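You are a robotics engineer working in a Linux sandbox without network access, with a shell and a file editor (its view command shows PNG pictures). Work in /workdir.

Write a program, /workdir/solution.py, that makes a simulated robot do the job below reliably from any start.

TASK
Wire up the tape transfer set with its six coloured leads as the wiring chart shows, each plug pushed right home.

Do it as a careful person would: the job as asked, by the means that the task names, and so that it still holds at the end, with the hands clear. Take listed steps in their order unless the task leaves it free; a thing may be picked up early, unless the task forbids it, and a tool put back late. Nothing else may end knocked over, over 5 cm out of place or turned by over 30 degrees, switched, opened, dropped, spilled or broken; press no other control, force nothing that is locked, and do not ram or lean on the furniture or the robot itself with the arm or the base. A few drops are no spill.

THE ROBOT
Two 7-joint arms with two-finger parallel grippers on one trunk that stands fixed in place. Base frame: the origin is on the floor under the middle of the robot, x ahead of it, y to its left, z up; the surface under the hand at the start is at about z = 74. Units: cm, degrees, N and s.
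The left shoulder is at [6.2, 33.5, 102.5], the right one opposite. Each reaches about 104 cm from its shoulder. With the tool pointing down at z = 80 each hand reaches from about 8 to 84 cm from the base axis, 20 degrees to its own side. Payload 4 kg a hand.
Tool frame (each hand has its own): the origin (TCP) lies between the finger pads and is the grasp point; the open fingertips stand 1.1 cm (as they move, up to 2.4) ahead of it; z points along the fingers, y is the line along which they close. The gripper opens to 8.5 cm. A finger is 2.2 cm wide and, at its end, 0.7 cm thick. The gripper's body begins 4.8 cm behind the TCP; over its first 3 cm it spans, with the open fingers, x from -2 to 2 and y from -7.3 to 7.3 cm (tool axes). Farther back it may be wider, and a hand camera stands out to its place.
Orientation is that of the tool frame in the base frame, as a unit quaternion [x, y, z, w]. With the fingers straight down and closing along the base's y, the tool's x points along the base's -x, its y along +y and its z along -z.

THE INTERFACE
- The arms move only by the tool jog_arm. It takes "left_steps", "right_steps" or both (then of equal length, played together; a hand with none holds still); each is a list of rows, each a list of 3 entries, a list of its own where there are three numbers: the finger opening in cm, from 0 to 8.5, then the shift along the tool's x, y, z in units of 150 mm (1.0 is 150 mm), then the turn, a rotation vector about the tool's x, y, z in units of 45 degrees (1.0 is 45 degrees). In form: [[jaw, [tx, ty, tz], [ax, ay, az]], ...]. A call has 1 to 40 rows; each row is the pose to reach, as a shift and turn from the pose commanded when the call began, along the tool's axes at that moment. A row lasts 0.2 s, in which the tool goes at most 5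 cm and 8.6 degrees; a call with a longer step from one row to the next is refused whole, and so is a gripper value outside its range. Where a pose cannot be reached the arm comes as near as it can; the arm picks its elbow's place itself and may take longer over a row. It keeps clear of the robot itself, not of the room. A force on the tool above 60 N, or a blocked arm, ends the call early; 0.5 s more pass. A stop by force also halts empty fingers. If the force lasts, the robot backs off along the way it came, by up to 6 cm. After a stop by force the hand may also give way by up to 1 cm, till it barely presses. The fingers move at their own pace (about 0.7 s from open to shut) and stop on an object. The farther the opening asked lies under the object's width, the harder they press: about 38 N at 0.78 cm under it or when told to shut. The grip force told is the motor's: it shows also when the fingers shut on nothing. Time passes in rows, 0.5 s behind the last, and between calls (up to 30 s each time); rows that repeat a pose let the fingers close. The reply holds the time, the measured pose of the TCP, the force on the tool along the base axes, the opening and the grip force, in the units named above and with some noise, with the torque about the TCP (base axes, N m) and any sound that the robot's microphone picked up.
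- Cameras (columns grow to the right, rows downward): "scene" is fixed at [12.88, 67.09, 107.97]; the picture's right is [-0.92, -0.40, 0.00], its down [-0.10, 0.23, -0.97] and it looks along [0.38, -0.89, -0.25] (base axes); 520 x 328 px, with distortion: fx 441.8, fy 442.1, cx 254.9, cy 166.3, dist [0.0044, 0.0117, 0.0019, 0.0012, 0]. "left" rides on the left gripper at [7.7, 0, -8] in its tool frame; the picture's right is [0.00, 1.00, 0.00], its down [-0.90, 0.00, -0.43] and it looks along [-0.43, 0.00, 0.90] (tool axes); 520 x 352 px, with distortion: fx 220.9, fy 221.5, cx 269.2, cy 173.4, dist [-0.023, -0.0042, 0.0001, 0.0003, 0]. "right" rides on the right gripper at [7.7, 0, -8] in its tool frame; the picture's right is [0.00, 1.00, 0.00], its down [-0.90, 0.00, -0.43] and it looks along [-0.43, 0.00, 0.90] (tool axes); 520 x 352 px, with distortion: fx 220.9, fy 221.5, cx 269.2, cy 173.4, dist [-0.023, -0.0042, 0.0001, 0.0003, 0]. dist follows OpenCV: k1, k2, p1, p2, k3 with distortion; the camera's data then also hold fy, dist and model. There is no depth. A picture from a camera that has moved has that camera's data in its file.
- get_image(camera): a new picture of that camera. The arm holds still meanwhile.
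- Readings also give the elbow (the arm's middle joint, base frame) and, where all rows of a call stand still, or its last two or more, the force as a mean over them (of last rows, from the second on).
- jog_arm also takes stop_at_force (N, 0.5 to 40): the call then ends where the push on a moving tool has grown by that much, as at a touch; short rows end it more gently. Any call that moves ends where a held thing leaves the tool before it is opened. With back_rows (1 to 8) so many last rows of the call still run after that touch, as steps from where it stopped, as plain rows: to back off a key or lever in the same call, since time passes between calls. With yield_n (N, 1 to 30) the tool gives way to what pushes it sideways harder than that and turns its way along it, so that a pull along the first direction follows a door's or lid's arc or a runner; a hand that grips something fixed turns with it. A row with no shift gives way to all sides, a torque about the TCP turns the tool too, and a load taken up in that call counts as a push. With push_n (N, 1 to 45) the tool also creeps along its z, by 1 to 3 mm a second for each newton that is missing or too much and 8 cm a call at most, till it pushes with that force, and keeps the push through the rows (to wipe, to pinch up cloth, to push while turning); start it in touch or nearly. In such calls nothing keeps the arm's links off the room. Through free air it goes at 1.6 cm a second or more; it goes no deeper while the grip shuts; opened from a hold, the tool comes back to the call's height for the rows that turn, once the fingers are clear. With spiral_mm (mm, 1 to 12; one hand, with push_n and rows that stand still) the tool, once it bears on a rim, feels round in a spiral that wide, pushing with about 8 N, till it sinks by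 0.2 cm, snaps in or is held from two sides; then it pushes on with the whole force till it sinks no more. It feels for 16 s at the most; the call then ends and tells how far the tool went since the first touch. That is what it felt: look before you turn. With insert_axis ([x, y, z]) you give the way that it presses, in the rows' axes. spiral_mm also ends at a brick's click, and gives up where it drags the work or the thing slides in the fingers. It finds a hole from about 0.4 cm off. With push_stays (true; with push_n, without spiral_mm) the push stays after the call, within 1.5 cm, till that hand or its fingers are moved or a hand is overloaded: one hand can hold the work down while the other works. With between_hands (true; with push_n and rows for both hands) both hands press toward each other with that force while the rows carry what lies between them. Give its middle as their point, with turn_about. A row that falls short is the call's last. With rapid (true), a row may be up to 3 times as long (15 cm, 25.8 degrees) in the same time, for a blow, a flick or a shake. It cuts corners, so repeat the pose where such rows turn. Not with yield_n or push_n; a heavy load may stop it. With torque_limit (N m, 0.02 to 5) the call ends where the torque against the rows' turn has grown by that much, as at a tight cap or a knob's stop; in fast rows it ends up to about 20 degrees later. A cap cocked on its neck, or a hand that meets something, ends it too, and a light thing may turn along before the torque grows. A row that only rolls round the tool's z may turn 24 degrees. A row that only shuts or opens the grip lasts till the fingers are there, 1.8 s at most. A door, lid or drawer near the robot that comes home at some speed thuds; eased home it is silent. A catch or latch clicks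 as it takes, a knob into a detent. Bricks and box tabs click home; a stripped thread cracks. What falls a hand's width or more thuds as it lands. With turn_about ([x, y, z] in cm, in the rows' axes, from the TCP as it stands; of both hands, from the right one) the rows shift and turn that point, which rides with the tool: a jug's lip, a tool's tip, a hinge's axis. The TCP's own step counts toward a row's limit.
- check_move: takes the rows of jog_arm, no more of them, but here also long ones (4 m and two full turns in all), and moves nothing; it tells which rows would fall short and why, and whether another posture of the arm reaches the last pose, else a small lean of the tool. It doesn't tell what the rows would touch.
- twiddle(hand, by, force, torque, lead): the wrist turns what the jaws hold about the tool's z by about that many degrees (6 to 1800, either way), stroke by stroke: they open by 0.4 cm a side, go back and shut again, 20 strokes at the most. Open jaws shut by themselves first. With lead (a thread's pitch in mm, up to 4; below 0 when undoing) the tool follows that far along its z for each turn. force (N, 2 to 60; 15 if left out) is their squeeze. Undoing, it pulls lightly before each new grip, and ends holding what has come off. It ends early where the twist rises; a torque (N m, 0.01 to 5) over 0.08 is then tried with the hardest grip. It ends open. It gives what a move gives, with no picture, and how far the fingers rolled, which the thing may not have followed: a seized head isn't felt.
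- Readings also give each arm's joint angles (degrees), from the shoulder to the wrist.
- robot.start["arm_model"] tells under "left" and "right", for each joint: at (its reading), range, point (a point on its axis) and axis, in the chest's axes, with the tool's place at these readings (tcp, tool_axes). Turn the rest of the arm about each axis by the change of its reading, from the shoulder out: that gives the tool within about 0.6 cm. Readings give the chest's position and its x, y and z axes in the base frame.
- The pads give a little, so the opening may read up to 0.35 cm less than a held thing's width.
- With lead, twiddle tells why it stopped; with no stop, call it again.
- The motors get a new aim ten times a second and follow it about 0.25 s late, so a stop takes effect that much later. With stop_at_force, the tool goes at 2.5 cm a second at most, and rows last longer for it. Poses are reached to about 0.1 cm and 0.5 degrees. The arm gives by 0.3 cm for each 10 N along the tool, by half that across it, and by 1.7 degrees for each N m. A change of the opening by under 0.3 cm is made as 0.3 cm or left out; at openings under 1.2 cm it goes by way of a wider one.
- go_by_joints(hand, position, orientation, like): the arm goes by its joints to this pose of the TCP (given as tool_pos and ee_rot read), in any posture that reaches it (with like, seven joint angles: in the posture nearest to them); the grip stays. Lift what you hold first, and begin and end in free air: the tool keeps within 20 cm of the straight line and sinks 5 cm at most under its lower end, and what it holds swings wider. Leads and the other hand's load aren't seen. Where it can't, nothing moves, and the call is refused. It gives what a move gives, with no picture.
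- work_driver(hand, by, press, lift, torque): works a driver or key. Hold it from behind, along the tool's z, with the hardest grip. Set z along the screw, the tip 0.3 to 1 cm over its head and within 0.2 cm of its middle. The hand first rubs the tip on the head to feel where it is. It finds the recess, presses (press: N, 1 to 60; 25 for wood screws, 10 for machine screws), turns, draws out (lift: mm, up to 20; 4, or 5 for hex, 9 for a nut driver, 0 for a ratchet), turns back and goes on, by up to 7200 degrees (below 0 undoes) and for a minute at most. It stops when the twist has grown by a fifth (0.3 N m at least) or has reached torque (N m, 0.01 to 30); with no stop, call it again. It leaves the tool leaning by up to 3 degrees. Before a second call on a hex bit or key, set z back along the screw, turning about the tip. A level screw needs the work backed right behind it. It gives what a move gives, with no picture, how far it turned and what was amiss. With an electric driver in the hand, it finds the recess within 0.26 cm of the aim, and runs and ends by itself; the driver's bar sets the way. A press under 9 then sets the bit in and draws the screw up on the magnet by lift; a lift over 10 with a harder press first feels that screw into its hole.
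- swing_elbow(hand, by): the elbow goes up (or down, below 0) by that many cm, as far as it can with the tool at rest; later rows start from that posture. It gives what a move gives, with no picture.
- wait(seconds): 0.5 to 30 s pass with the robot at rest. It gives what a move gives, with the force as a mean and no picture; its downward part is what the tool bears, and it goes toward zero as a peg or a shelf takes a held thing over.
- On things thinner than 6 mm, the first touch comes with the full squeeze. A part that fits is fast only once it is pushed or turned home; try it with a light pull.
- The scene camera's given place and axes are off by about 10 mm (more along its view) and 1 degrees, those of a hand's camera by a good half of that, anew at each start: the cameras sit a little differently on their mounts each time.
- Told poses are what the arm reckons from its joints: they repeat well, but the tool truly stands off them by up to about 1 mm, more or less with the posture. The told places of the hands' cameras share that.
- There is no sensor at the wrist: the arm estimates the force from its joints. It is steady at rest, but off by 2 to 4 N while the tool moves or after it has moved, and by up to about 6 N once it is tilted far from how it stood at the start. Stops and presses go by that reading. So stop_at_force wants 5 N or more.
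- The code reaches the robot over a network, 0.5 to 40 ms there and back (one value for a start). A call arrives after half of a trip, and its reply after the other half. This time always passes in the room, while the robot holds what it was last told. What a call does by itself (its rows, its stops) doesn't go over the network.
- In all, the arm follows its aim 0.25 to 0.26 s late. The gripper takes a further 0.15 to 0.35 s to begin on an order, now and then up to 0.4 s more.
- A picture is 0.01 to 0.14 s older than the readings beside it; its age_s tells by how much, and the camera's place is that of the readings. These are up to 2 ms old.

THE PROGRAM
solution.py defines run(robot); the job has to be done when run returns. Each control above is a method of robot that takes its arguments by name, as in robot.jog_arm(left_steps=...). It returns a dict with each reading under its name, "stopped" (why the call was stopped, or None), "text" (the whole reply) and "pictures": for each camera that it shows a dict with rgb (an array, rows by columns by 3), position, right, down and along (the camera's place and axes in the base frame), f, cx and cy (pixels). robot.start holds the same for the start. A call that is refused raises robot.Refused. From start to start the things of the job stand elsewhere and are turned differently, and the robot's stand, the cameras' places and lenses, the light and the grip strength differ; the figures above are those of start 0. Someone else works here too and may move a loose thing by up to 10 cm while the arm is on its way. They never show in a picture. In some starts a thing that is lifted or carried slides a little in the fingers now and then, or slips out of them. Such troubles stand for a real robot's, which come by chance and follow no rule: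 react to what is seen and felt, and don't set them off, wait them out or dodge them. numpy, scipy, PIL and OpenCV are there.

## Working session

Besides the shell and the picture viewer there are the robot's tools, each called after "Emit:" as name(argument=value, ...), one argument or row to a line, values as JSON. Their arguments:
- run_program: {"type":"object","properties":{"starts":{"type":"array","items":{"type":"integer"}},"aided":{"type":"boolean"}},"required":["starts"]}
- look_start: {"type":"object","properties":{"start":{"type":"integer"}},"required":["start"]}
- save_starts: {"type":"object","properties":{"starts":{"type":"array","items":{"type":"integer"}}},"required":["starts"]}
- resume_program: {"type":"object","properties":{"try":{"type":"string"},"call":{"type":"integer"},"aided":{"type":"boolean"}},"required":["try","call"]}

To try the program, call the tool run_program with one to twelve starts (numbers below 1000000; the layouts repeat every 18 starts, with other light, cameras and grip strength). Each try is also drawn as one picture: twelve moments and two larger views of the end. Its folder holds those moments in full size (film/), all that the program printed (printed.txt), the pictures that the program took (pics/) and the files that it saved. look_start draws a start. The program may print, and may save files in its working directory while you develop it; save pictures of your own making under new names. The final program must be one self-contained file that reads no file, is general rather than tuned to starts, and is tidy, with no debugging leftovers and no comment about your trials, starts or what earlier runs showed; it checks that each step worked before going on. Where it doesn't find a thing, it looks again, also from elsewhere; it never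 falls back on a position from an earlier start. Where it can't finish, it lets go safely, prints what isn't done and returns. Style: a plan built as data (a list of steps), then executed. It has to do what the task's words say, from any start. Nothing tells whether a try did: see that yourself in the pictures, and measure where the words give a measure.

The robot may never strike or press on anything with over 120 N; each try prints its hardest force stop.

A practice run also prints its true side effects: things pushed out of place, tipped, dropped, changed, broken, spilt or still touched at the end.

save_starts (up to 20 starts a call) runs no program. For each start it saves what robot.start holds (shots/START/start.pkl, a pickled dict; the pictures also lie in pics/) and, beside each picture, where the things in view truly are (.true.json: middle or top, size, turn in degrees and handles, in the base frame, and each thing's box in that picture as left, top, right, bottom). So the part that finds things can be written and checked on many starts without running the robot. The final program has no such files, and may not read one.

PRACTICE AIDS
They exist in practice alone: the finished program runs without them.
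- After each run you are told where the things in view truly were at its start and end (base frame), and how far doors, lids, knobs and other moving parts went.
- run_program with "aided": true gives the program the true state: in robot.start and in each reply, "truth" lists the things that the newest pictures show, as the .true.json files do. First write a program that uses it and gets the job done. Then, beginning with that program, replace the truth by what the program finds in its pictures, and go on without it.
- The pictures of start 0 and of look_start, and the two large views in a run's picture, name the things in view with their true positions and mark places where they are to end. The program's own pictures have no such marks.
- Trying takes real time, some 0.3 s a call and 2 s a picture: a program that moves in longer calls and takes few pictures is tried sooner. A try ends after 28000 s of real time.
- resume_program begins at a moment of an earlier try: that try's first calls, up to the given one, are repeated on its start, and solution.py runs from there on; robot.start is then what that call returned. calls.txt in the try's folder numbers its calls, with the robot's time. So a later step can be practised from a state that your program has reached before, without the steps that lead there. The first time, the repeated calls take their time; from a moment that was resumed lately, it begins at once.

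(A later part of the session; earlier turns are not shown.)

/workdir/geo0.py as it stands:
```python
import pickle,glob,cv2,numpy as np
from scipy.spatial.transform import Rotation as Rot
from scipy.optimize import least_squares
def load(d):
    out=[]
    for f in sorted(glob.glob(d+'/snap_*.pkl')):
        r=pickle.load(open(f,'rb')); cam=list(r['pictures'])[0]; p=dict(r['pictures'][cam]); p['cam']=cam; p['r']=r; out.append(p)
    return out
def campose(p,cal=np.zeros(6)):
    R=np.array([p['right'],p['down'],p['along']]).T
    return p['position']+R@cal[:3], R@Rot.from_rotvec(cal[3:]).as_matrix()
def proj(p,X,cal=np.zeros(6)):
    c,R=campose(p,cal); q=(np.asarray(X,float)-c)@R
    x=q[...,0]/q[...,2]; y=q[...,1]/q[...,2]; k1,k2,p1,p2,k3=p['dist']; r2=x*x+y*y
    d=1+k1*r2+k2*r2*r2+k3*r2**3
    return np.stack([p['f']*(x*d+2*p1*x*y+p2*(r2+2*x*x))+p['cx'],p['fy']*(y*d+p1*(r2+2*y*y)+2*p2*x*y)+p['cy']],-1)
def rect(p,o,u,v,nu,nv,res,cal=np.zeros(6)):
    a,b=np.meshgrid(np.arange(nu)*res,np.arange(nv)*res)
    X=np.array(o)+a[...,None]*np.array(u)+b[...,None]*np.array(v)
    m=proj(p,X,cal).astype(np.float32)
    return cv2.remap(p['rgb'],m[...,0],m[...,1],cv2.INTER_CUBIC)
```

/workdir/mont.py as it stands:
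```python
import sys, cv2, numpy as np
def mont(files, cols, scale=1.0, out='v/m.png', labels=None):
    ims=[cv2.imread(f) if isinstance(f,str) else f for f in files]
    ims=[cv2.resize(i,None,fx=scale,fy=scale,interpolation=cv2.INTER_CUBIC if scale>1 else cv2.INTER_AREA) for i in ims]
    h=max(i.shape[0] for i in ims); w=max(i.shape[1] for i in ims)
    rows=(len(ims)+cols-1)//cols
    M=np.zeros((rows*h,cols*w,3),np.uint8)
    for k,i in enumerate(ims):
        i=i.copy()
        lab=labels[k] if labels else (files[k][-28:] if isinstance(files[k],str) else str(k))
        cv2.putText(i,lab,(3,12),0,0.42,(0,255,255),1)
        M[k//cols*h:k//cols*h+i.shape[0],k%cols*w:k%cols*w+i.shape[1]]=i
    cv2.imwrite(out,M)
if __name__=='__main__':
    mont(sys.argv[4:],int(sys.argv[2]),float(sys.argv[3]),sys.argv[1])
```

Emit:
run_program(
  starts=[0,18,36,54,72,90,108,126],
  aided=true,
)

```text
start 0: the program ran to its end; ended at 90 s after 69 calls; force stops 0; side effects: vt yellow lead a is still touched; picture: runs/010_start0/film.png
truly, at the start (base frame, cm): yellow lead middle [42.8, -9.7, 74.4]; yellow plug middle [39.1, 14.1, 74.6], turned 8.0 degrees; yellow plug middle [46.4, -33.6, 74.6], turned -171.0 degrees; white lead middle [21.2, -18.5, 74.3]; white plug middle [20.3, 5.6, 74.6], turned 2.0 degrees; white plug middle [21.9, -42.6, 74.6], turned -178.0 degrees; red lead middle [30.6, -13.1, 74.3]; red plug middle [26.9, 10.8, 74.6], turned 9.0 degrees; red plug middle [34.0, -37.0, 74.6], turned -171.0 degrees; grey lead middle [42.6, -19.6, 74.3]; grey plug middle [44.4, 4.5, 74.5], turned -4.0 degrees; grey plug middle [40.9, -43.6, 74.5], turned 176.0 degrees; green lead middle [31.0, -32.4, 74.2]; green plug middle [27.2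, -8.4, 74.5], turned 15.0 degrees; green plug middle [33.4, -56.7, 74.5], turned -175.0 degrees; blue lead middle [36.8, -20.4, 74.2]
truly, at the end (base frame, cm): yellow lead middle [40.7, -9.2, 75.3]; yellow plug middle [47.1, 8.2, 78.0], turned -90.0 degrees; yellow plug middle [46.0, -32.0, 74.6], turned -163.0 degrees; white lead middle [21.2, -18.5, 74.3]; white plug middle [20.3, 5.6, 74.6], turned 2.0 degrees; white plug middle [21.9, -42.6, 74.6], turned -178.0 degrees; red lead middle [30.6, -13.1, 74.3]; red plug middle [26.9, 10.8, 74.6], turned 9.0 degrees; red plug middle [34.0, -37.0, 74.6], turned -171.0 degrees; grey lead middle [42.6, -19.6, 74.3]; grey plug middle [44.4, 4.5, 74.5], turned -4.0 degrees; grey plug middle [40.9, -43.6, 74.5], turned 176.0 degrees; green lead middle [31.0, -32.4, 74.2]; green plug middle [27.2, -8.4, 74.5], turned 15.0 degrees; green plug middle [33.4, -56.7, 74.5], turned -175.0 degrees; blue lead middle [36.8, -20.4, 74.2]

start 18: the program ran to its end; ended at 103 s after 79 calls; force stops 0; side effects: vt green lead a is still touched; picture: runs/010_start18/film.png
truly, at the start (base frame, cm): yellow lead middle [42.8, -9.7, 74.4]; yellow plug middle [39.1, 14.1, 74.6], turned 8.0 degrees; yellow plug middle [46.4, -33.6, 74.6], turned -171.0 degrees; white lead middle [21.2, -18.5, 74.3]; white plug middle [20.3, 5.7, 74.6], turned 2.0 degrees; white plug middle [21.9, -42.6, 74.6], turned -178.0 degrees; red lead middle [30.6, -13.1, 74.3]; red plug middle [26.9, 10.8, 74.6], turned 9.0 degrees; red plug middle [34.0, -37.0, 74.6], turned -171.0 degrees; grey lead middle [42.6, -19.6, 74.3]; grey plug middle [44.4, 4.5, 74.5], turned -4.0 degrees; grey plug middle [40.9, -43.6, 74.5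], turned 176.0 degrees; green lead middle [31.0, -32.4, 74.2]; green plug middle [27.2, -8.4, 74.5], turned 15.0 degrees; green plug middle [33.4, -56.7, 74.5], turned -175.0 degrees; blue lead middle [36.8, -20.3, 74.2]
truly, at the end (base frame, cm): yellow lead middle [42.8, -9.7, 74.4]; yellow plug middle [39.3, 14.1, 74.6], turned 8.0 degrees; yellow plug middle [46.6, -33.6, 74.6], turned -171.0 degrees; white lead middle [21.2, -18.5, 74.3]; white plug middle [20.3, 5.7, 74.6], turned 2.0 degrees; white plug middle [21.9, -42.6, 74.6], turned -178.0 degrees; red lead middle [30.7, -13.0, 74.3]; red plug middle [26.9, 10.8, 74.6], turned 9.0 degrees; red plug middle [34.1, -36.9, 74.6], turned -174.0 degrees; grey lead middle [42.6, -19.6, 74.3]; grey plug middle [44.4, 4.5, 74.5], turned -4.0 degrees; grey plug middle [40.9, -43.6, 74.5], turned 176.0 degrees; green lead middle [34.2, -34.7, 74.5]; green plug middle [46.1, -19.5, 78.4], turned -91.0 degrees; green plug middle [33.5, -57.9, 74.5], turned -173.0 degrees; blue lead middle [36.8, -20.3, 74.2]

start 36: the program ran to its end; ended at 89 s after 70 calls; force stops 0; side effects: vt blue lead a is still touched; picture: runs/010_start36/film.png
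truly, at the start (base frame, cm): yellow lead middle [42.8, -9.7, 74.4]; yellow plug middle [39.1, 14.1, 74.6], turned 8.0 degrees; yellow plug middle [46.4, -33.6, 74.6], turned -171.0 degrees; white lead middle [21.2, -18.5, 74.3]; white plug middle [20.3, 5.7, 74.6], turned 2.0 degrees; white plug middle [21.9, -42.6, 74.6], turned -178.0 degrees; red lead middle [30.6, -13.1, 74.3]; red plug middle [26.9, 10.8, 74.6], turned 9.0 degrees; red plug middle [34.0, -37.0, 74.6], turned -171.0 degrees; grey lead middle [42.6, -19.6, 74.3]; grey plug middle [44.4, 4.5, 74.5], turned -4.0 degrees; grey plug middle [40.9, -43.6, 74.5], turned 176.0 degrees; green lead middle [31.0, -32.4, 74.2]; green plug middle [27.2, -8.4, 74.5], turned 15.0 degrees; green plug middle [33.4, -56.7, 74.5], turned -175.0 degrees; blue lead middle [36.8, -20.3, 74.2]
truly, at the end (base frame, cm): yellow lead middle [42.8, -9.7, 74.4]; yellow plug middle [39.1, 14.1, 74.6], turned 8.0 degrees; yellow plug middle [46.4, -33.6, 74.6], turned -171.0 degrees; white lead middle [21.2, -18.5, 74.3]; white plug middle [20.3, 5.7, 74.6], turned 2.0 degrees; white plug middle [21.9, -42.6, 74.6], turned -178.0 degrees; red lead middle [30.5, -13.1, 74.3]; red plug middle [26.8, 10.8, 74.6], turned 9.0 degrees; red plug middle [33.1, -37.1, 74.6], turned -175.0 degrees; grey lead middle [42.6, -19.6, 74.3]; grey plug middle [44.4, 4.5, 74.5], turned -4.0 degrees; grey plug middle [40.9, -43.6, 74.5], turned 176.0 degrees; green lead middle [30.9, -32.5, 74.2]; green plug middle [27.2, -8.4, 74.5], turned 14.0 degrees; green plug middle [33.4, -56.7, 74.5], turned -175.0 degrees; blue lead middle [35.1, -30.5, 75.3]

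start 54: the program ran to its end; ended at 92 s after 71 calls; force stops 0; side effects: vt grey lead a is still touched; picture: runs/010_start54/film.png
truly, at the start (base frame, cm): yellow lead middle [42.8, -9.7, 74.4]; yellow plug middle [39.1, 14.1, 74.6], turned 8.0 degrees; yellow plug middle [46.4, -33.6, 74.6], turned -171.0 degrees; white lead middle [21.2, -18.5, 74.3]; white plug middle [20.3, 5.7, 74.6], turned 2.0 degrees; white plug middle [21.9, -42.6, 74.6], turned -178.0 degrees; red lead middle [30.6, -13.1, 74.3]; red plug middle [26.9, 10.8, 74.6], turned 9.0 degrees; red plug middle [34.0, -37.0, 74.6], turned -171.0 degrees; grey lead middle [42.6, -19.6, 74.3]; grey plug middle [44.4, 4.5, 74.5], turned -4.0 degrees; grey plug middle [40.9, -43.6, 74.5], turned 176.0 degrees; green lead middle [31.0, -32.4, 74.2]; green plug middle [27.2, -8.4, 74.5], turned 15.0 degrees; green plug middle [33.4, -56.7, 74.5], turned -175.0 degrees; blue lead middle [36.8, -20.3, 74.2]
truly, at the end (base frame, cm): yellow lead middle [39.1, -11.9, 74.3]; yellow plug middle [39.3, 12.0, 74.6], turned -6.0 degrees; yellow plug middle [46.4, -33.9, 74.6], turned -143.0 degrees; white lead middle [21.2, -18.5, 74.3]; white plug middle [20.3, 5.7, 74.6], turned 2.0 degrees; white plug middle [21.9, -42.6, 74.6], turned -178.0 degrees; red lead middle [30.6, -13.1, 74.3]; red plug middle [26.9, 10.8, 74.6], turned 9.0 degrees; red plug middle [34.0, -37.0, 74.6], turned -171.0 degrees; grey lead middle [40.8, -26.5, 75.3]; grey plug middle [47.3, -15.6, 78.0], turned -90.0 degrees; grey plug middle [40.7, -47.6, 74.5], turned 161.0 degrees; green lead middle [31.0, -32.4, 74.2]; green plug middle [27.2, -8.4, 74.5], turned 15.0 degrees; green plug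 middle [33.4, -56.7, 74.5], turned -175.0 degrees; blue lead middle [36.7, -20.3, 74.2]

start 72: the program ran to its end; ended at 154 s after 104 calls; force stops 0; side effects: vt yellow lead is still touched; picture: runs/010_start72/film.png
truly, at the start (base frame, cm): yellow lead middle [42.8, -9.7, 74.4]; yellow plug middle [39.1, 14.1, 74.6], turned 8.0 degrees; yellow plug middle [46.4, -33.6, 74.6], turned -171.0 degrees; white lead middle [21.2, -18.5, 74.3]; white plug middle [21.9, -42.6, 74.6], turned -178.0 degrees; red lead middle [30.6, -13.1, 74.3]; red plug middle [26.9, 10.8, 74.6], turned 9.0 degrees; red plug middle [34.0, -37.0, 74.6], turned -171.0 degrees; grey lead middle [42.6, -19.6, 74.3]; grey plug middle [44.4, 4.5, 74.5], turned -4.0 degrees; grey plug middle [40.9, -43.6, 74.5], turned 176.0 degrees; green lead middle [31.0, -32.4, 74.2]; green plug middle [27.2, -8.4, 74.5], turned 15.0 degrees; green plug middle [33.4, -56.7, 74.5], turned -175.0 degrees; blue lead middle [36.8, -20.3, 74.2]; blue plug middle [37.3, 3.8, 74.4], turned -1.0 degrees
truly, at the end (base frame, cm): yellow lead middle [41.9, -9.1, 74.9]; yellow plug middle [50.1, 8.1, 77.9], turned -90.0 degrees; yellow plug middle [46.0, -32.1, 74.6], turned -163.0 degrees; white lead middle [21.2, -18.5, 74.3]; white plug middle [21.9, -42.6, 74.6], turned -178.0 degrees; red lead middle [30.6, -13.1, 74.3]; red plug middle [26.9, 10.8, 74.6], turned 9.0 degrees; red plug middle [34.0, -37.0, 74.6], turned -171.0 degrees; grey lead middle [42.6, -19.6, 74.3]; grey plug middle [44.4, 4.5, 74.5], turned -4.0 degrees; grey plug middle [40.9, -43.6, 74.5], turned 176.0 degrees; green lead middle [31.0, -32.4, 74.2]; green plug middle [27.2, -8.4, 74.5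], turned 15.0 degrees; green plug middle [33.4, -56.7, 74.5], turned -175.0 degrees; blue lead middle [36.8, -20.3, 74.2]; blue plug middle [37.3, 3.8, 74.4], turned -1.0 degrees

start 90: the program ran to its end; ended at 130 s after 89 calls; force stops 0; side effects: vt green lead a is still touched; picture: runs/010_start90/film.png
truly, at the start (base frame, cm): yellow lead middle [42.8, -9.7, 74.4]; yellow plug middle [39.1, 14.1, 74.6], turned 8.0 degrees; yellow plug middle [46.4, -33.6, 74.6], turned -171.0 degrees; white lead middle [21.2, -18.5, 74.3]; white plug middle [20.3, 5.7, 74.6], turned 2.0 degrees; white plug middle [21.9, -42.6, 74.6], turned -178.0 degrees; red lead middle [30.6, -13.1, 74.3]; red plug middle [26.9, 10.8, 74.6], turned 9.0 degrees; red plug middle [34.0, -37.0, 74.6], turned -171.0 degrees; grey lead middle [42.6, -19.6, 74.3]; grey plug middle [44.4, 4.5, 74.5], turned -4.0 degrees; grey plug middle [40.9, -43.6, 74.5], turned 176.0 degrees; green lead middle [31.0, -32.4, 74.2]; green plug middle [27.2, -8.4, 74.5], turned 15.0 degrees; green plug middle [33.4, -56.7, 74.5], turned -175.0 degrees; blue lead middle [36.8, -20.3, 74.2]
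truly, at the end (base frame, cm): yellow lead middle [42.8, -9.7, 74.4]; yellow plug middle [46.4, -33.6, 74.6], turned -171.0 degrees; white lead middle [21.2, -18.5, 74.3]; white plug middle [20.3, 5.7, 74.6], turned 2.0 degrees; white plug middle [21.9, -42.6, 74.6], turned -178.0 degrees; red lead middle [30.4, -13.1, 74.3]; red plug middle [26.9, 10.8, 74.6], turned 9.0 degrees; red plug middle [34.1, -36.9, 74.6], turned -166.0 degrees; grey lead middle [42.6, -19.6, 74.3]; grey plug middle [44.4, 4.5, 74.5], turned -4.0 degrees; grey plug middle [40.9, -43.6, 74.5], turned 176.0 degrees; green lead middle [34.0, -34.6, 74.8]; green plug middle [46.2, -19.5, 78.3], turned -92.0 degrees; green plug middle [33.3, -58.0, 74.5], turned -171.0 degrees; blue lead middle [36.8, -20.3, 74.2]; blue plug middle [37.3, 3.8, 74.4], turned -1.0 degrees

start 108: the program ran to its end; ended at 127 s after 88 calls; force stops 0; side effects: vt blue lead a is still touched; picture: runs/010_start108/film.png
truly, at the start (base frame, cm): yellow lead middle [42.8, -9.7, 74.4]; yellow plug middle [39.1, 14.1, 74.6], turned 8.0 degrees; yellow plug middle [46.4, -33.6, 74.6], turned -171.0 degrees; white lead middle [21.2, -18.5, 74.3]; white plug middle [20.3, 5.7, 74.6], turned 2.0 degrees; white plug middle [21.9, -42.6, 74.6], turned -178.0 degrees; red lead middle [30.6, -13.1, 74.3]; red plug middle [26.9, 10.8, 74.6], turned 9.0 degrees; red plug middle [34.0, -37.0, 74.6], turned -171.0 degrees; grey lead middle [42.6, -19.6, 74.3]; grey plug middle [44.4, 4.5, 74.5], turned -4.0 degrees; grey plug middle [40.9, -43.6, 74.5], turned 176.0 degrees; green lead middle [31.0, -32.4, 74.2]; green plug middle [27.2, -8.4, 74.5], turned 15.0 degrees; green plug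 middle [33.4, -56.7, 74.5], turned -175.0 degrees; blue lead middle [36.8, -20.3, 74.2]
truly, at the end (base frame, cm): yellow lead middle [42.8, -9.7, 74.4]; yellow plug middle [39.1, 14.1, 74.6], turned 8.0 degrees; yellow plug middle [46.4, -33.6, 74.6], turned -171.0 degrees; white lead middle [21.2, -18.5, 74.3]; white plug middle [20.3, 5.7, 74.6], turned 2.0 degrees; white plug middle [21.9, -42.6, 74.6], turned -178.0 degrees; red lead middle [30.5, -13.1, 74.3]; red plug middle [26.8, 10.8, 74.6], turned 9.0 degrees; red plug middle [32.9, -37.1, 74.6], turned -175.0 degrees; grey lead middle [42.6, -19.6, 74.3]; grey plug middle [40.9, -43.6, 74.5], turned 176.0 degrees; green lead middle [30.8, -32.5, 74.2]; green plug middle [27.2, -8.4, 74.5], turned 13.0 degrees; green plug middle [33.4, -56.7, 74.5], turned -175.0 degrees; blue lead middle [35.0, -30.7, 75.2]; blue plug middle [47.2, -23.1, 78.0], turned -91.0 degrees

start 126: the program ran to its end; ended at 119 s after 80 calls; force stops 0; side effects: vt grey lead a is still touched; picture: runs/010_start126/film.png
truly, at the start (base frame, cm): yellow lead middle [42.8, -9.7, 74.4]; yellow plug middle [39.1, 14.1, 74.6], turned 8.0 degrees; yellow plug middle [46.4, -33.6, 74.6], turned -171.0 degrees; white lead middle [21.2, -18.5, 74.3]; white plug middle [20.3, 5.7, 74.6], turned 2.0 degrees; white plug middle [21.9, -42.6, 74.6], turned -178.0 degrees; red lead middle [30.6, -13.1, 74.3]; red plug middle [26.9, 10.8, 74.6], turned 9.0 degrees; red plug middle [34.0, -37.0, 74.6], turned -171.0 degrees; grey lead middle [42.6, -19.6, 74.3]; grey plug middle [44.4, 4.5, 74.5], turned -4.0 degrees; grey plug middle [40.9, -43.6, 74.5], turned 176.0 degrees; green lead middle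 [31.0, -32.4, 74.2]; green plug middle [27.2, -8.4, 74.5], turned 15.0 degrees; green plug middle [33.4, -56.7, 74.5], turned -175.0 degrees; blue lead middle [36.8, -20.3, 74.2]
truly, at the end (base frame, cm): yellow lead middle [39.1, -11.9, 74.3]; yellow plug middle [46.2, -34.0, 74.6], turned -141.0 degrees; white lead middle [21.2, -18.5, 74.3]; white plug middle [20.3, 5.7, 74.6], turned 2.0 degrees; white plug middle [21.9, -42.6, 74.6], turned -178.0 degrees; red lead middle [30.6, -13.1, 74.3]; red plug middle [26.9, 10.8, 74.6], turned 9.0 degrees; red plug middle [34.0, -37.0, 74.6], turned -171.0 degrees; grey lead middle [40.7, -26.6, 75.3]; grey plug middle [47.3, -15.6, 78.1], turned -90.0 degrees; grey plug middle [40.8, -47.9, 74.5], turned 160.0 degrees; green lead middle [31.0, -32.4, 74.2]; green plug middle [27.2, -8.4, 74.5], turned 15.0 degrees; green plug middle [33.4, -56.7, 74.5], turned -175.0 degrees; blue lead middle [36.8, -20.3, 74.2]; blue plug middle [37.3, 3.8, 74.4], turned -1.0 degrees
```

```bash
cd /workdir; ls runs; for s in 0 18 36 54; do echo == $s; grep poke runs/01[0-9]_start$s/out.txt | cut -c1-140; done
```

```text
002_start0
003_start0
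004_start0
005_start0
006_start0
007_start0
009_start0
009_start12
009_start9
010_start0
010_start108
010_start126
010_start18
010_start36
010_start54
010_start72
010_start90
== 0
poke 0 0 [ 0.15 -0.07  0.03] [-8.2 -0.7  0.7] [([49.4, 8.1, 78.0], 90)]
poke 0.1 0 [ 0.14 -0.04  0.05] [-7.5 -1.6  2.3] [([49.4, 8.1, 78.0], 89)]
poke -0.1 0 [ 0.15 -0.06  0.03] [-8.2  1.2  0.8] [([49.4, 8.1, 78.0], 90)]
poke 0 0.1 [ 0.16 -0.04  0.16] [-7.2  1.6  2.5] [([49.4, 8.1, 78.1], 87)]
poke 0 -0.1 [-0.07 -0.06 -0.02] [-11.2   1.5   4. ] [([49.2, 8.1, 77.9], 87)]
poke 0.2 0 [-0.09  0.17 -0.01] [-9.8  1.7  1.3] [([49.2, 8.3, 77.9], 87)]
poke -0.2 0 [-0.09 -0.22 -0.01] [-10.8   0.5   1.5] [([49.2, 7.9, 78.0], 87)]
poke 0 0.2 [ 0.14 -0.03  0.21] [-8.4  0.   2.1] [([49.4, 8.1, 78.1], 86)]
poke 0 -0.2 [-0.09 -0.06 -0.13] [-10.8   0.9   2.9] [([49.2, 8.1, 77.8], 86)]
poke 0.3 0 [-0.09  0.3  -0.  ] [-12.    2.3   2.7] [([49.2, 8.5, 77.9], 86)]
poke -0.3 0 [-0.11 -0.36  0.02] [-11.   -0.1   3.3] [([49.2, 7.8, 78.0], 86)]
poke 0 0.3 [ 0.16 -0.05  0.3 ] [-7.3 -0.4  0.5] [([49.4, 8.1, 78.2], 84)]
poke 0 -0.3 [-0.08 -0.06 -0.34] [-10.3   0.7   1.3] [([49.2, 8.1, 77.6], 84)]
poke 0.4 0 [-0.07  0.38 -0.07] [-11.5   2.4   2.4] [([49.2, 8.5, 77.8], 84)]
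poke -0.4 0 [-0.08 -0.47 -0.  ] [-8.7 -1.   3.7] [([49.2, 7.7, 77.9], 84)]
poke 0 0.4 [ 0.16 -0.06  0.4 ] [-6.1 -0.2  1.8] [([49.4, 8.1, 78.3], 82)]
poke 0 -0.4 [-0.05 -0.03 -0.37] [-10.2   0.7   3.3] [([49.2, 8.1, 77.5], 82)]
== 18
poke 0 0 [ 0.29  0.07 -0.  ] [-4.8  0.8  2.8] [([49.4, -19.5, 78.0], 90)]
poke 0.1 0 [0.32 0.09 0.06] [-5.1  2.5  2.1] [([49.4, -19.5, 78.0], 89)]
poke -0.1 0 [-0.03 -0.11 -0.06] [-9.9  2.4  2.9] [([49.0, -19.7, 77.9], 90)]
poke 0 0.1 [0.29 0.06 0.02] [-2.8  1.2  0.9] [([49.4, -19.5, 78.0], 90)]
poke 0 -0.1 [ 0.33  0.07 -0.07] [-2.5 -0.8  0.5] [([49.4, -19.5, 78.0], 91)]
poke 0.2 0 [ 0.29  0.12 -0.02] [-2.8 -0.4  0.9] [([49.3, -19.5, 78.0], 90)]
poke -0.2 0 [-0.07 -0.25 -0.09] [-6.9  2.1  2.9] [([49.0, -19.8, 77.9], 91)]
poke 0 0.2 [-0.08 -0.05  0.13] [-9.2  1.3  3.3] [([49.0, -19.6, 78.2], 92)]
poke 0 -0.2 [ 0.32  0.07 -0.17] [-3.1  0.2 -0.1] [([49.4, -19.5, 77.9], 93)]
poke 0.3 0 [ 0.29  0.11 -0.16] [-2.5 -3.  -0.1] [([49.3, -19.4, 77.9], 92)]
poke -0.3 0 [-0.04 -0.42 -0.05] [-6.3  1.  -0.7] [([49.0, -20.0, 78.0], 92)]
poke 0 0.3 [-0.04 -0.07  0.23] [-7.4  3.6  2. ] [([49.0, -19.6, 78.3], 93)]
poke 0 -0.3 [ 0.3   0.07 -0.27] [-4.8  3.6  0.5] [([49.3, -19.5, 77.8], 94)]
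poke 0.4 0 [-0.05  0.33 -0.07] [-9.2  0.9  0.4] [([49.0, -19.2, 78.0], 95)]
poke -0.4 0 [-0.04 -0.54 -0.02] [-8.8  0.8  0.8] [([49.0, -20.1, 78.1], 96)]
poke 0 0.4 [-0.04 -0.09  0.35] [-7.5  3.7  1.7] [([49.0, -19.6, 78.5], 96)]
poke 0 -0.4 [ 0.25  0.06 -0.38] [-7.7  3.1  3.9] [([49.3, -19.5, 77.7], 96)]
== 36
poke 0 0 [ 0.01 -0.08  0.  ] [-5.8  2.5  2.3] []
poke 0.1 0 [ 0.16 -0.03 -0.01] [-6.5  1.1 -0.8] []
poke -0.1 0 [-0.02 -0.3  -0.02] [-6.4  0.9  1.1] []
poke 0 0.1 [ 0.07 -0.07  0.12] [-6.5  1.6  1.3] []
poke 0 -0.1 [ 0.14 -0.03  0.  ] [-3.7  2.2  1.8] []
poke 0.2 0 [0.16 0.09 0.  ] [-6.2  2.4 -0.1] []
poke -0.2 0 [ 0.   -0.39  0.02] [-6.2  2.2  1.2] []
poke 0 0.2 [ 0.17 -0.02  0.1 ] [-3.4  2.  -1.9] []
poke 0 -0.2 [ 0.06 -0.09 -0.08] [-6.9  3.1  2.6] []
poke 0.3 0 [0.02 0.24 0.01] [-6.   0.9  1.6] []
poke -0.3 0 [ 0.02 -0.46  0.03] [-7.   1.5  1.5] []
poke 0 0.3 [-0.01 -0.15  0.31] [-5.8  2.   2.3] []
poke 0 -0.3 [ 0.01 -0.14 -0.27] [-5.6  2.6  1.7] []
poke 0.4 0 [0.01 0.32 0.05] [-7.4  0.3  2.3] []
poke -0.4 0 [ 0.   -0.57  0.01] [-6.8  1.7  1.9] []
poke 0 0.4 [ 0.   -0.16  0.42] [-6.7  0.5  2. ] []
poke 0 -0.4 [ 0.   -0.18 -0.38] [-5.5  0.8  0.5] []
== 54
poke 0 0 [-0.01 -0.06 -0.02] [-8.6  2.6  1.7] [([49.3, -15.6, 78.0], 90)]
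poke 0.1 0 [ 0.12 -0.01 -0.05] [-7.   2.3  1.7] [([49.4, -15.5, 78.0], 90)]
poke -0.1 0 [-0.09 -0.22 -0.01] [-8.2  2.2  3.2] [([49.2, -15.8, 78.0], 90)]
poke 0 0.1 [ 0.01 -0.04  0.04] [-8.9  1.7  2.4] [([49.3, -15.6, 78.1], 88)]
poke 0 -0.1 [-0.02 -0.1   0.01] [-9.6  1.3  3.6] [([49.2, -15.6, 78.0], 89)]
poke 0.2 0 [0.1  0.08 0.05] [-7.4  2.   0.2] [([49.3, -15.5, 78.1], 89)]
poke -0.2 0 [-0.05 -0.4  -0.04] [-7.   1.1  1.6] [([49.2, -15.9, 78.0], 88)]
poke 0 0.2 [ 0.1  -0.01  0.11] [-7.7  2.4  1.1] [([49.3, -15.6, 78.1], 87)]
poke 0 -0.2 [-0.02 -0.1  -0.22] [-8.9  1.9  2. ] [([49.2, -15.6, 77.8], 87)]
poke 0.3 0 [0.08 0.15 0.08] [-4.6  2.   1.4] [([49.3, -15.4, 78.1], 87)]
poke -0.3 0 [-0.04 -0.48 -0.01] [-8.1  1.2  3.1] [([49.2, -16.0, 78.0], 87)]
poke 0 0.3 [ 0.14 -0.    0.15] [-6.2  2.8  0.2] [([49.4, -15.5, 78.2], 86)]
poke 0 -0.3 [-0.02 -0.09 -0.31] [-8.3  1.1  1.4] [([49.2, -15.7, 77.7], 86)]
poke 0.4 0 [-0.02  0.3   0.07] [-9.2  1.8  2.5] [([49.2, -15.2, 78.1], 86)]
poke -0.4 0 [-0.05 -0.52 -0.02] [-9.6  2.2  1.1] [([49.2, -16.1, 78.0], 86)]
poke 0 0.4 [-0.03 -0.09  0.42] [-9.4  2.1  3. ] [([49.2, -15.6, 78.4], 86)]
poke 0 -0.4 [-0.04 -0.13 -0.39] [-8.4  0.7  0.6] [([49.2, -15.7, 77.6], 86)]
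```

```bash
cd /workdir; cat > sh.py <<'E'
import sys,re
for f in sys.argv[1:]:
    print('==',f)
    on=False
    for l in open(f):
        if l.startswith('TEST'): on=True
        if not on: continue
        m=re.match(r'. \[(.*?)\] err \[(.*?)\] \[(.*?)\] F (\[.*?\]) w (\S+) q \[.*?\] (\[.*\]) t ',l)
        if m:
            w=[float(x) for x in m[1].split()]; e=[float(x) for x in m[2].split()]
            print('  %.2f %.2f %.2f'%tuple(w[i]+e[i] for i in range(3)),m[4].replace(' ',''),m[6].replace(' ','').replace('[]','').replace('heard:',''))
        else: print(l.strip())
E
python3 sh.py runs/010_start72/out.txt | head -100
```

```text
== runs/010_start72/out.txt
TEST 5 0
  47.74 7.98 79.80 [1.2,-2.5,-0.4] [([49.0,8.0,77.8],-91.0,95)]
  48.13 8.09 79.79 [-3.1,-0.1,-0.6] [([49.4,8.1,77.8],-90.0,95)]
  48.23 8.11 79.79 [-7.3,0.9,0.8] [([49.5,8.1,77.8],-90.0,96)]
  48.27 8.11 79.77 [-8.9,-0.3,0.2] [([49.5,8.1,77.8],-91.0,96)]
  48.29 8.12 79.75 [-12.8,-0.3,1.9] [([49.5,8.1,77.7],-91.0,96)]
  48.31 8.12 79.72 [-16.5,0.2,1.3] [([49.5,8.1,77.7],-91.0,97)]
  48.35 8.13 79.67 [-20.1,0.5,0.5] [([49.6,8.1,77.7],-91.0,98)]
  48.40 8.12 79.59 [-23.1,0.7,2.9] [([49.6,8.1,77.7],-91.0,99)]
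  48.44 8.12 79.59 [-25.3,1.1,1.0] [([49.6,8.1,77.6],-91.0,100)]
HOME False
  46.12 8.00 79.82 [0.7,-0.6,-1.2] [([47.3,8.0,77.8],-90.0,94)]
TEST -5 0
  48.07 8.00 80.40 [0.0,-0.1,-1.2] [([48.8,8.0,78.2],-89.0,84)]
  48.59 8.10 80.38 [-2.7,1.2,1.1] [([49.3,8.1,78.2],-89.0,85)]
  48.68 8.11 80.39 [-5.0,1.1,2.0] [([49.5,8.1,78.2],-89.0,85)]
  48.78 8.13 80.36 [-7.5,0.7,1.2] [([49.5,8.1,78.2],-89.0,85)]
  48.83 8.12 80.37 [-11.0,0.7,2.3] [([49.6,8.1,78.2],-89.0,85)]
  48.85 8.11 80.37 [-12.3,0.8,0.5] [([49.6,8.1,78.2],-89.0,85)]
  48.94 8.11 80.35 [-15.9,1.2,1.6] [([49.7,8.1,78.2],-89.0,85)]
  49.01 8.15 80.34 [-19.2,1.2,0.6] [([49.7,8.1,78.2],-90.0,86)]
  49.41 8.15 80.27 [-16.2,0.5,-1.5] [([50.1,8.1,78.1],-90.0,87)]['snap']
HOME True
  46.51 7.97 80.47 [0.6,-1.2,-0.6] [([50.1,8.1,77.9],-90.0,93)]['stoppedinrow15(lefthand):theheldthingleftthetool;thecommandedposeisnowthemeasuredone']
TEST 10 0
  46.58 8.01 79.55 [-16.7,-0.2,4.9] [([50.1,8.1,77.7],-92.0,100)]
  46.60 7.99 79.51 [-26.3,0.7,6.3] [([50.1,8.1,77.6],-92.0,101)]
  46.59 7.98 79.46 [-32.1,0.0,7.0] [([50.1,8.1,77.6],-92.0,101)]
  46.58 7.99 79.50 [-35.7,-1.1,2.8] [([50.1,8.1,77.6],-92.0,101)]
  46.60 7.97 79.50 [-40.5,0.1,3.9] [([50.1,8.1,77.6],-92.0,101)]
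  48.67 7.88 80.37 [-10.9,-1.2,10.3] [([50.1,8.1,77.5],-93.0,105)]
  49.10 7.89 80.55 [-5.2,-1.1,6.0] [([50.1,8.1,77.5],-93.0,104)]
  49.40 7.88 80.66 [-6.3,-0.3,6.7] [([50.0,8.1,77.6],-92.0,102)]
  49.42 7.88 80.69 [-7.7,-0.5,3.0] [([50.0,8.1,77.6],-92.0,102)]
  49.43 7.89 80.69 [-11.5,-0.3,2.5] [([50.0,8.1,77.6],-92.0,102)]
  49.43 7.91 80.70 [-15.4,-1.3,2.1] [([50.0,8.1,77.6],-92.0,102)]
  49.43 7.89 80.70 [-21.8,0.0,3.7] [([50.0,8.1,77.6],-92.0,102)]
  49.43 7.89 80.69 [-25.6,0.8,3.4] [([50.0,8.1,77.6],-92.0,102)]
  49.43 7.90 80.70 [-29.9,0.6,1.4] [([50.0,8.1,77.6],-92.0,102)]
  49.43 7.90 80.70 [-33.6,1.2,2.4] [([50.0,8.1,77.6],-92.0,101)]
  49.43 7.90 80.70 [-37.0,-0.2,1.1] [([50.0,8.1,77.6],-92.0,102)]
  49.42 7.89 80.69 [-41.2,-0.1,2.3] [([50.0,8.1,77.6],-92.0,102)]
  49.44 7.89 80.70 [-45.1,-0.4,1.6] [([50.0,8.1,77.6],-92.0,101)]
HOME False
  45.94 8.03 79.52 [3.0,-2.6,-0.1] [([50.0,8.1,77.7],-92.0,99)]
TEST -10 0
  47.35 8.08 80.62 [-15.4,1.6,3.5] [([50.1,8.1,77.9],-90.0,92)]
  47.38 8.07 80.61 [-24.4,2.4,6.8] [([50.1,8.1,77.9],-90.0,92)]
  47.35 8.06 80.58 [-26.3,3.0,6.2] [([50.1,8.1,77.9],-90.0,92)]
  47.38 8.10 80.67 [-31.4,1.6,5.6] [([50.1,8.1,78.0],-90.0,90)]
  47.38 8.09 80.66 [-34.5,1.2,4.9] [([50.1,8.1,78.0],-90.0,90)]
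  49.90 8.18 81.22 [0.0,0.1,-1.1] [([50.1,8.1,77.9],-90.0,92)]
  50.03 8.23 81.09 [-2.2,1.1,0.6] [([50.1,8.1,77.9],-90.0,92)]
  50.08 8.23 81.12 [-6.7,-0.8,0.1] [([50.1,8.1,77.9],-90.0,92)]
  50.07 8.24 81.10 [-10.3,0.4,1.8] [([50.1,8.1,77.9],-90.0,92)]
  50.07 8.25 81.10 [-13.3,1.0,2.1] [([50.1,8.1,77.9],-90.0,92)]
  50.11 8.28 81.12 [-16.9,0.1,1.7] [([50.1,8.1,77.9],-90.0,92)]
  50.10 8.28 81.11 [-21.1,1.4,2.9] [([50.1,8.1,77.9],-90.0,92)]
  50.10 8.30 81.11 [-25.2,1.1,2.9] [([50.1,8.1,77.9],-90.0,92)]
  50.11 8.29 81.12 [-27.5,2.3,2.1] [([50.1,8.1,77.9],-90.0,92)]
  50.11 8.29 81.12 [-32.0,2.2,3.3] [([50.1,8.1,77.9],-90.0,92)]
  50.11 8.29 81.12 [-35.3,1.4,3.0] [([50.1,8.1,77.9],-90.0,92)]
  50.10 8.28 81.11 [-38.9,0.9,2.9] [([50.1,8.1,77.9],-90.0,92)]
  50.11 8.28 81.11 [-43.0,0.6,3.1] [([50.1,8.1,77.9],-90.0,92)]
HOME False
  46.71 8.01 80.66 [1.0,0.8,-0.8] [([50.1,8.1,78.0],-90.0,92)]
TEST 0 6
  46.96 7.71 80.22 [-15.0,1.4,6.7] [([50.1,8.1,77.9],-89.0,93)]
  46.99 7.70 80.23 [-25.6,2.6,10.0] [([50.1,8.1,77.9],-89.0,93)]
  46.96 7.72 80.20 [-29.5,3.8,11.2] [([50.1,8.1,77.9],-89.0,94)]
  46.99 7.73 80.26 [-33.2,0.7,5.0] [([50.1,8.1,77.9],-89.0,93)]
  49.46 7.73 81.02 [1.5,-1.3,5.9] [([50.1,8.1,77.9],-91.0,94)]
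  49.50 7.70 81.02 [-1.4,-1.6,2.6] [([50.1,8.1,77.9],-91.0,93)]
  49.68 7.65 81.01 [-1.5,-2.4,2.3] [([50.1,8.1,77.9],-91.0,93)]
  49.70 7.65 81.01 [-6.5,-1.4,4.4] [([50.1,8.1,77.9],-91.0,93)]
  49.71 7.65 81.02 [-9.6,-0.7,4.2] [([50.1,8.1,77.9],-91.0,93)]
  49.70 7.63 81.01 [-13.1,-0.6,1.6] [([50.1,8.1,77.9],-91.0,93)]
  49.71 7.64 81.01 [-17.1,0.2,3.3] [([50.1,8.1,77.9],-91.0,93)]
  49.72 7.64 81.02 [-23.0,1.5,5.2] [([50.1,8.1,77.9],-91.0,93)]
  49.71 7.64 81.01 [-23.8,-1.4,1.4] [([50.1,8.1,77.9],-91.0,93)]
  49.71 7.63 81.01 [-28.7,-0.3,2.5] [([50.1,8.1,77.9],-91.0,93)]
  49.72 7.64 81.01 [-33.1,0.2,2.3] [([50.1,8.1,77.9],-91.0,93)]
  49.73 7.64 81.02 [-36.7,1.0,2.0] [([50.1,8.1,77.9],-91.0,93)]
  49.72 7.65 81.01 [-41.2,0.7,3.1] [([50.1,8.1,77.9],-91.0,93)]
HOME False
  46.27 7.68 80.18 [1.1,-0.9,-0.9] [([50.1,8.1,77.9],-91.0,93)]
TEST 0 0
  46.91 7.83 80.23 [-18.3,-1.0,7.5] [([50.1,8.1,77.9],-91.0,94)]
  46.94 7.83 80.24 [-27.0,-0.9,10.0] [([50.1,8.1,77.9],-91.0,94)]
  46.92 7.83 80.22 [-31.3,-0.5,11.5] [([50.1,8.1,77.9],-91.0,94)]
  46.94 7.81 80.27 [-34.8,-1.1,7.0] [([50.1,8.1,77.9],-91.0,93)]
  49.41 8.03 80.98 [1.4,0.3,6.6] [([50.1,8.1,77.9],-91.0,94)]
  49.52 8.02 80.99 [-0.1,0.0,3.0] [([50.1,8.1,77.9],-90.0,93)]
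  49.71 7.95 81.04 [0.4,-2.0,1.1] [([50.1,8.1,77.9],-90.0,93)]
  49.73 7.95 81.04 [-4.8,0.0,1.4] [([50.1,8.1,77.9],-90.0,93)]
  49.72 7.95 81.03 [-9.8,-0.9,3.3] [([50.1,8.1,77.9],-90.0,93)]
  49.73 7.95 81.04 [-13.2,-0.2,2.6] [([50.1,8.1,77.9],-90.0,93)]
  49.73 7.94 81.04 [-16.5,0.8,2.3] [([50.1,8.1,77.9],-90.0,93)]
  49.73 7.94 81.03 [-20.4,0.6,3.3] [([50.1,8.1,77.9],-90.0,93)]
```

```bash
cd /workdir; for s in 90 108 126 0 18 36 54; do python3 sh.py runs/010_start$s/out.txt | grep -B2 -E 'HOME|TEST|==' | grep -v '^--' | awk '/TEST|==/{print; next} /HOME/{print p2; print p1, $0} {p2=p1;p1=$0}'; done
```

```text
== runs/010_start90/out.txt
TEST 5 0
  48.79 -19.53 80.04 [-17.9,1.4,1.7] [([49.9,-19.5,77.9],-90.0,92)]
  49.21 -19.52 80.07 [-15.5,0.8,0.8] [([50.4,-19.5,78.0],-90.0,91)]['snap'] HOME True
TEST -5 0
  48.72 -19.58 80.67 [-23.2,1.7,1.0] [([49.4,-19.5,78.5],-90.0,77)]
  48.72 -19.57 80.66 [-27.2,2.9,1.8] [([49.4,-19.5,78.5],-90.0,78)] HOME False
TEST 10 0
  48.00 -19.66 78.90 [-25.1,1.4,-4.1] [([49.0,-19.6,77.1],-90.0,105)]
  48.14 -19.63 78.73 [-26.3,1.2,-4.6] [([49.1,-19.6,76.9],-90.0,110)] HOME False
TEST -10 0
  48.81 -19.63 80.82 [-26.7,2.3,1.0] [([49.0,-19.5,78.8],-90.0,88)]
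  48.81 -19.63 80.83 [-29.6,3.0,1.9] [([49.0,-19.5,78.8],-90.0,88)] HOME False
TEST 0 6
  48.51 -19.98 80.36 [-23.9,2.7,1.8] [([49.0,-19.9,78.4],-84.0,98)]
  48.51 -19.98 80.34 [-26.0,2.3,1.0] [([49.0,-19.9,78.4],-84.0,99)] HOME False
TEST 0 0
  48.59 -19.58 80.11 [-26.3,1.7,-0.2] [([49.0,-19.5,78.2],-91.0,102)]
  48.82 -19.58 79.97 [-26.7,0.4,-1.9] [([49.1,-19.5,78.0],-92.0,106)] HOME False
== runs/010_start108/out.txt
TEST 5 0
  48.54 -23.29 80.02 [-24.8,2.3,1.4] 
  48.96 -23.27 80.06 [-22.5,0.6,0.5] ['snap'] HOME True
TEST -5 0
  48.97 -23.26 80.64 [-26.1,1.3,0.4] 
  48.98 -23.27 80.64 [-28.4,1.6,1.1]  HOME False
TEST 10 0
  48.13 -23.30 79.73 [-26.3,3.2,1.2] 
  48.14 -23.30 79.74 [-29.1,3.9,2.0]  HOME False
TEST -10 0
  49.08 -23.27 80.81 [-25.5,2.3,1.4] 
  49.08 -23.27 80.80 [-28.3,3.1,2.1]  HOME False
TEST 0 6
  48.99 -23.54 80.32 [-25.1,2.4,1.5] 
  48.98 -23.55 80.30 [-28.9,3.0,1.8]  HOME False
TEST 0 0
  48.79 -23.28 80.39 [-23.6,1.1,0.9] 
  49.17 -23.26 80.36 [-22.0,-0.2,-0.3] ['snap'] HOME True
== runs/010_start126/out.txt
TEST 5 0
  47.95 -15.58 79.74 [-23.3,2.5,1.1] [([49.2,-15.7,77.8],-90.0,95)]
  47.96 -15.58 79.75 [-27.2,3.9,2.6] [([49.2,-15.7,77.8],-90.0,95)] HOME False
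TEST -5 0
  48.80 -15.45 80.34 [-24.4,1.5,1.9] [([49.7,-15.5,78.2],-90.0,85)]
  48.80 -15.43 80.35 [-28.2,1.4,2.0] [([49.7,-15.5,78.2],-90.0,84)] HOME False
TEST 10 0
  48.16 -15.39 79.51 [-25.7,2.3,1.5] [([49.6,-15.5,77.7],-90.0,99)]
  48.18 -15.40 79.52 [-28.8,3.4,0.5] [([49.6,-15.5,77.7],-90.0,99)] HOME False
TEST -10 0
  48.83 -15.44 80.66 [-25.4,2.7,1.7] [([49.5,-15.5,78.4],-90.0,78)]
  48.84 -15.44 80.67 [-28.8,2.4,1.6] [([49.5,-15.5,78.5],-90.0,78)] HOME False
TEST 0 6
  48.85 -15.69 80.13 [-25.8,1.9,1.2] [([49.9,-15.7,78.1],-84.0,88)]
  48.86 -15.69 80.13 [-29.3,3.0,2.7] [([49.9,-15.7,78.1],-84.0,88)] HOME False
TEST 0 0
  48.65 -15.41 80.15 [-19.7,1.5,0.6] [([49.7,-15.5,78.1],-90.0,88)]
  49.05 -15.38 80.11 [-17.9,1.9,0.1] [([50.1,-15.5,78.0],-90.0,89)]['snap'] HOME True
== runs/010_start0/out.txt
TEST 0 0
  48.27 8.07 80.15 [-24.3,-0.1,3.3] [([49.2,8.1,77.9],-89.0,82)]
  48.34 8.09 80.17 [-27.4,0.1,2.5] [([49.2,8.1,78.0],-89.0,82)] HOME False
== runs/010_start18/out.txt
TEST 0 0
  49.74 -19.62 78.26 [-25.8,0.2,-4.3] [([49.8,-19.6,76.5],-91.0,140)]
  49.74 -19.62 78.26 [-30.3,3.5,-0.3] [([49.8,-19.6,76.5],-91.0,140)] HOME False
== runs/010_start36/out.txt
TEST 0 0
  48.95 -23.23 80.34 [-14.1,1.3,0.8] 
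  49.12 -23.25 80.33 [-15.1,0.4,-0.1] ['snap'] HOME True
== runs/010_start54/out.txt
TEST 0 0
  48.24 -15.69 80.15 [-25.8,2.8,2.5] [([49.2,-15.7,77.9],-90.0,87)]
  48.25 -15.69 80.16 [-27.2,2.2,1.5] [([49.2,-15.7,77.9],-90.0,86)] HOME False
```

```bash
cd /workdir; python3 - <<'E'
from geo0 import *
from mont import mont
ims=[]
for k in (0,1):
  for s in (0,18,36,54):
    p=load(f'runs/010_start{s}')[k]
    ims.append(p['rgb'][95:255,190:350,::-1].copy())
mont(ims,4,2.4,'v/m.png')
E
```

```text
(no output)
```

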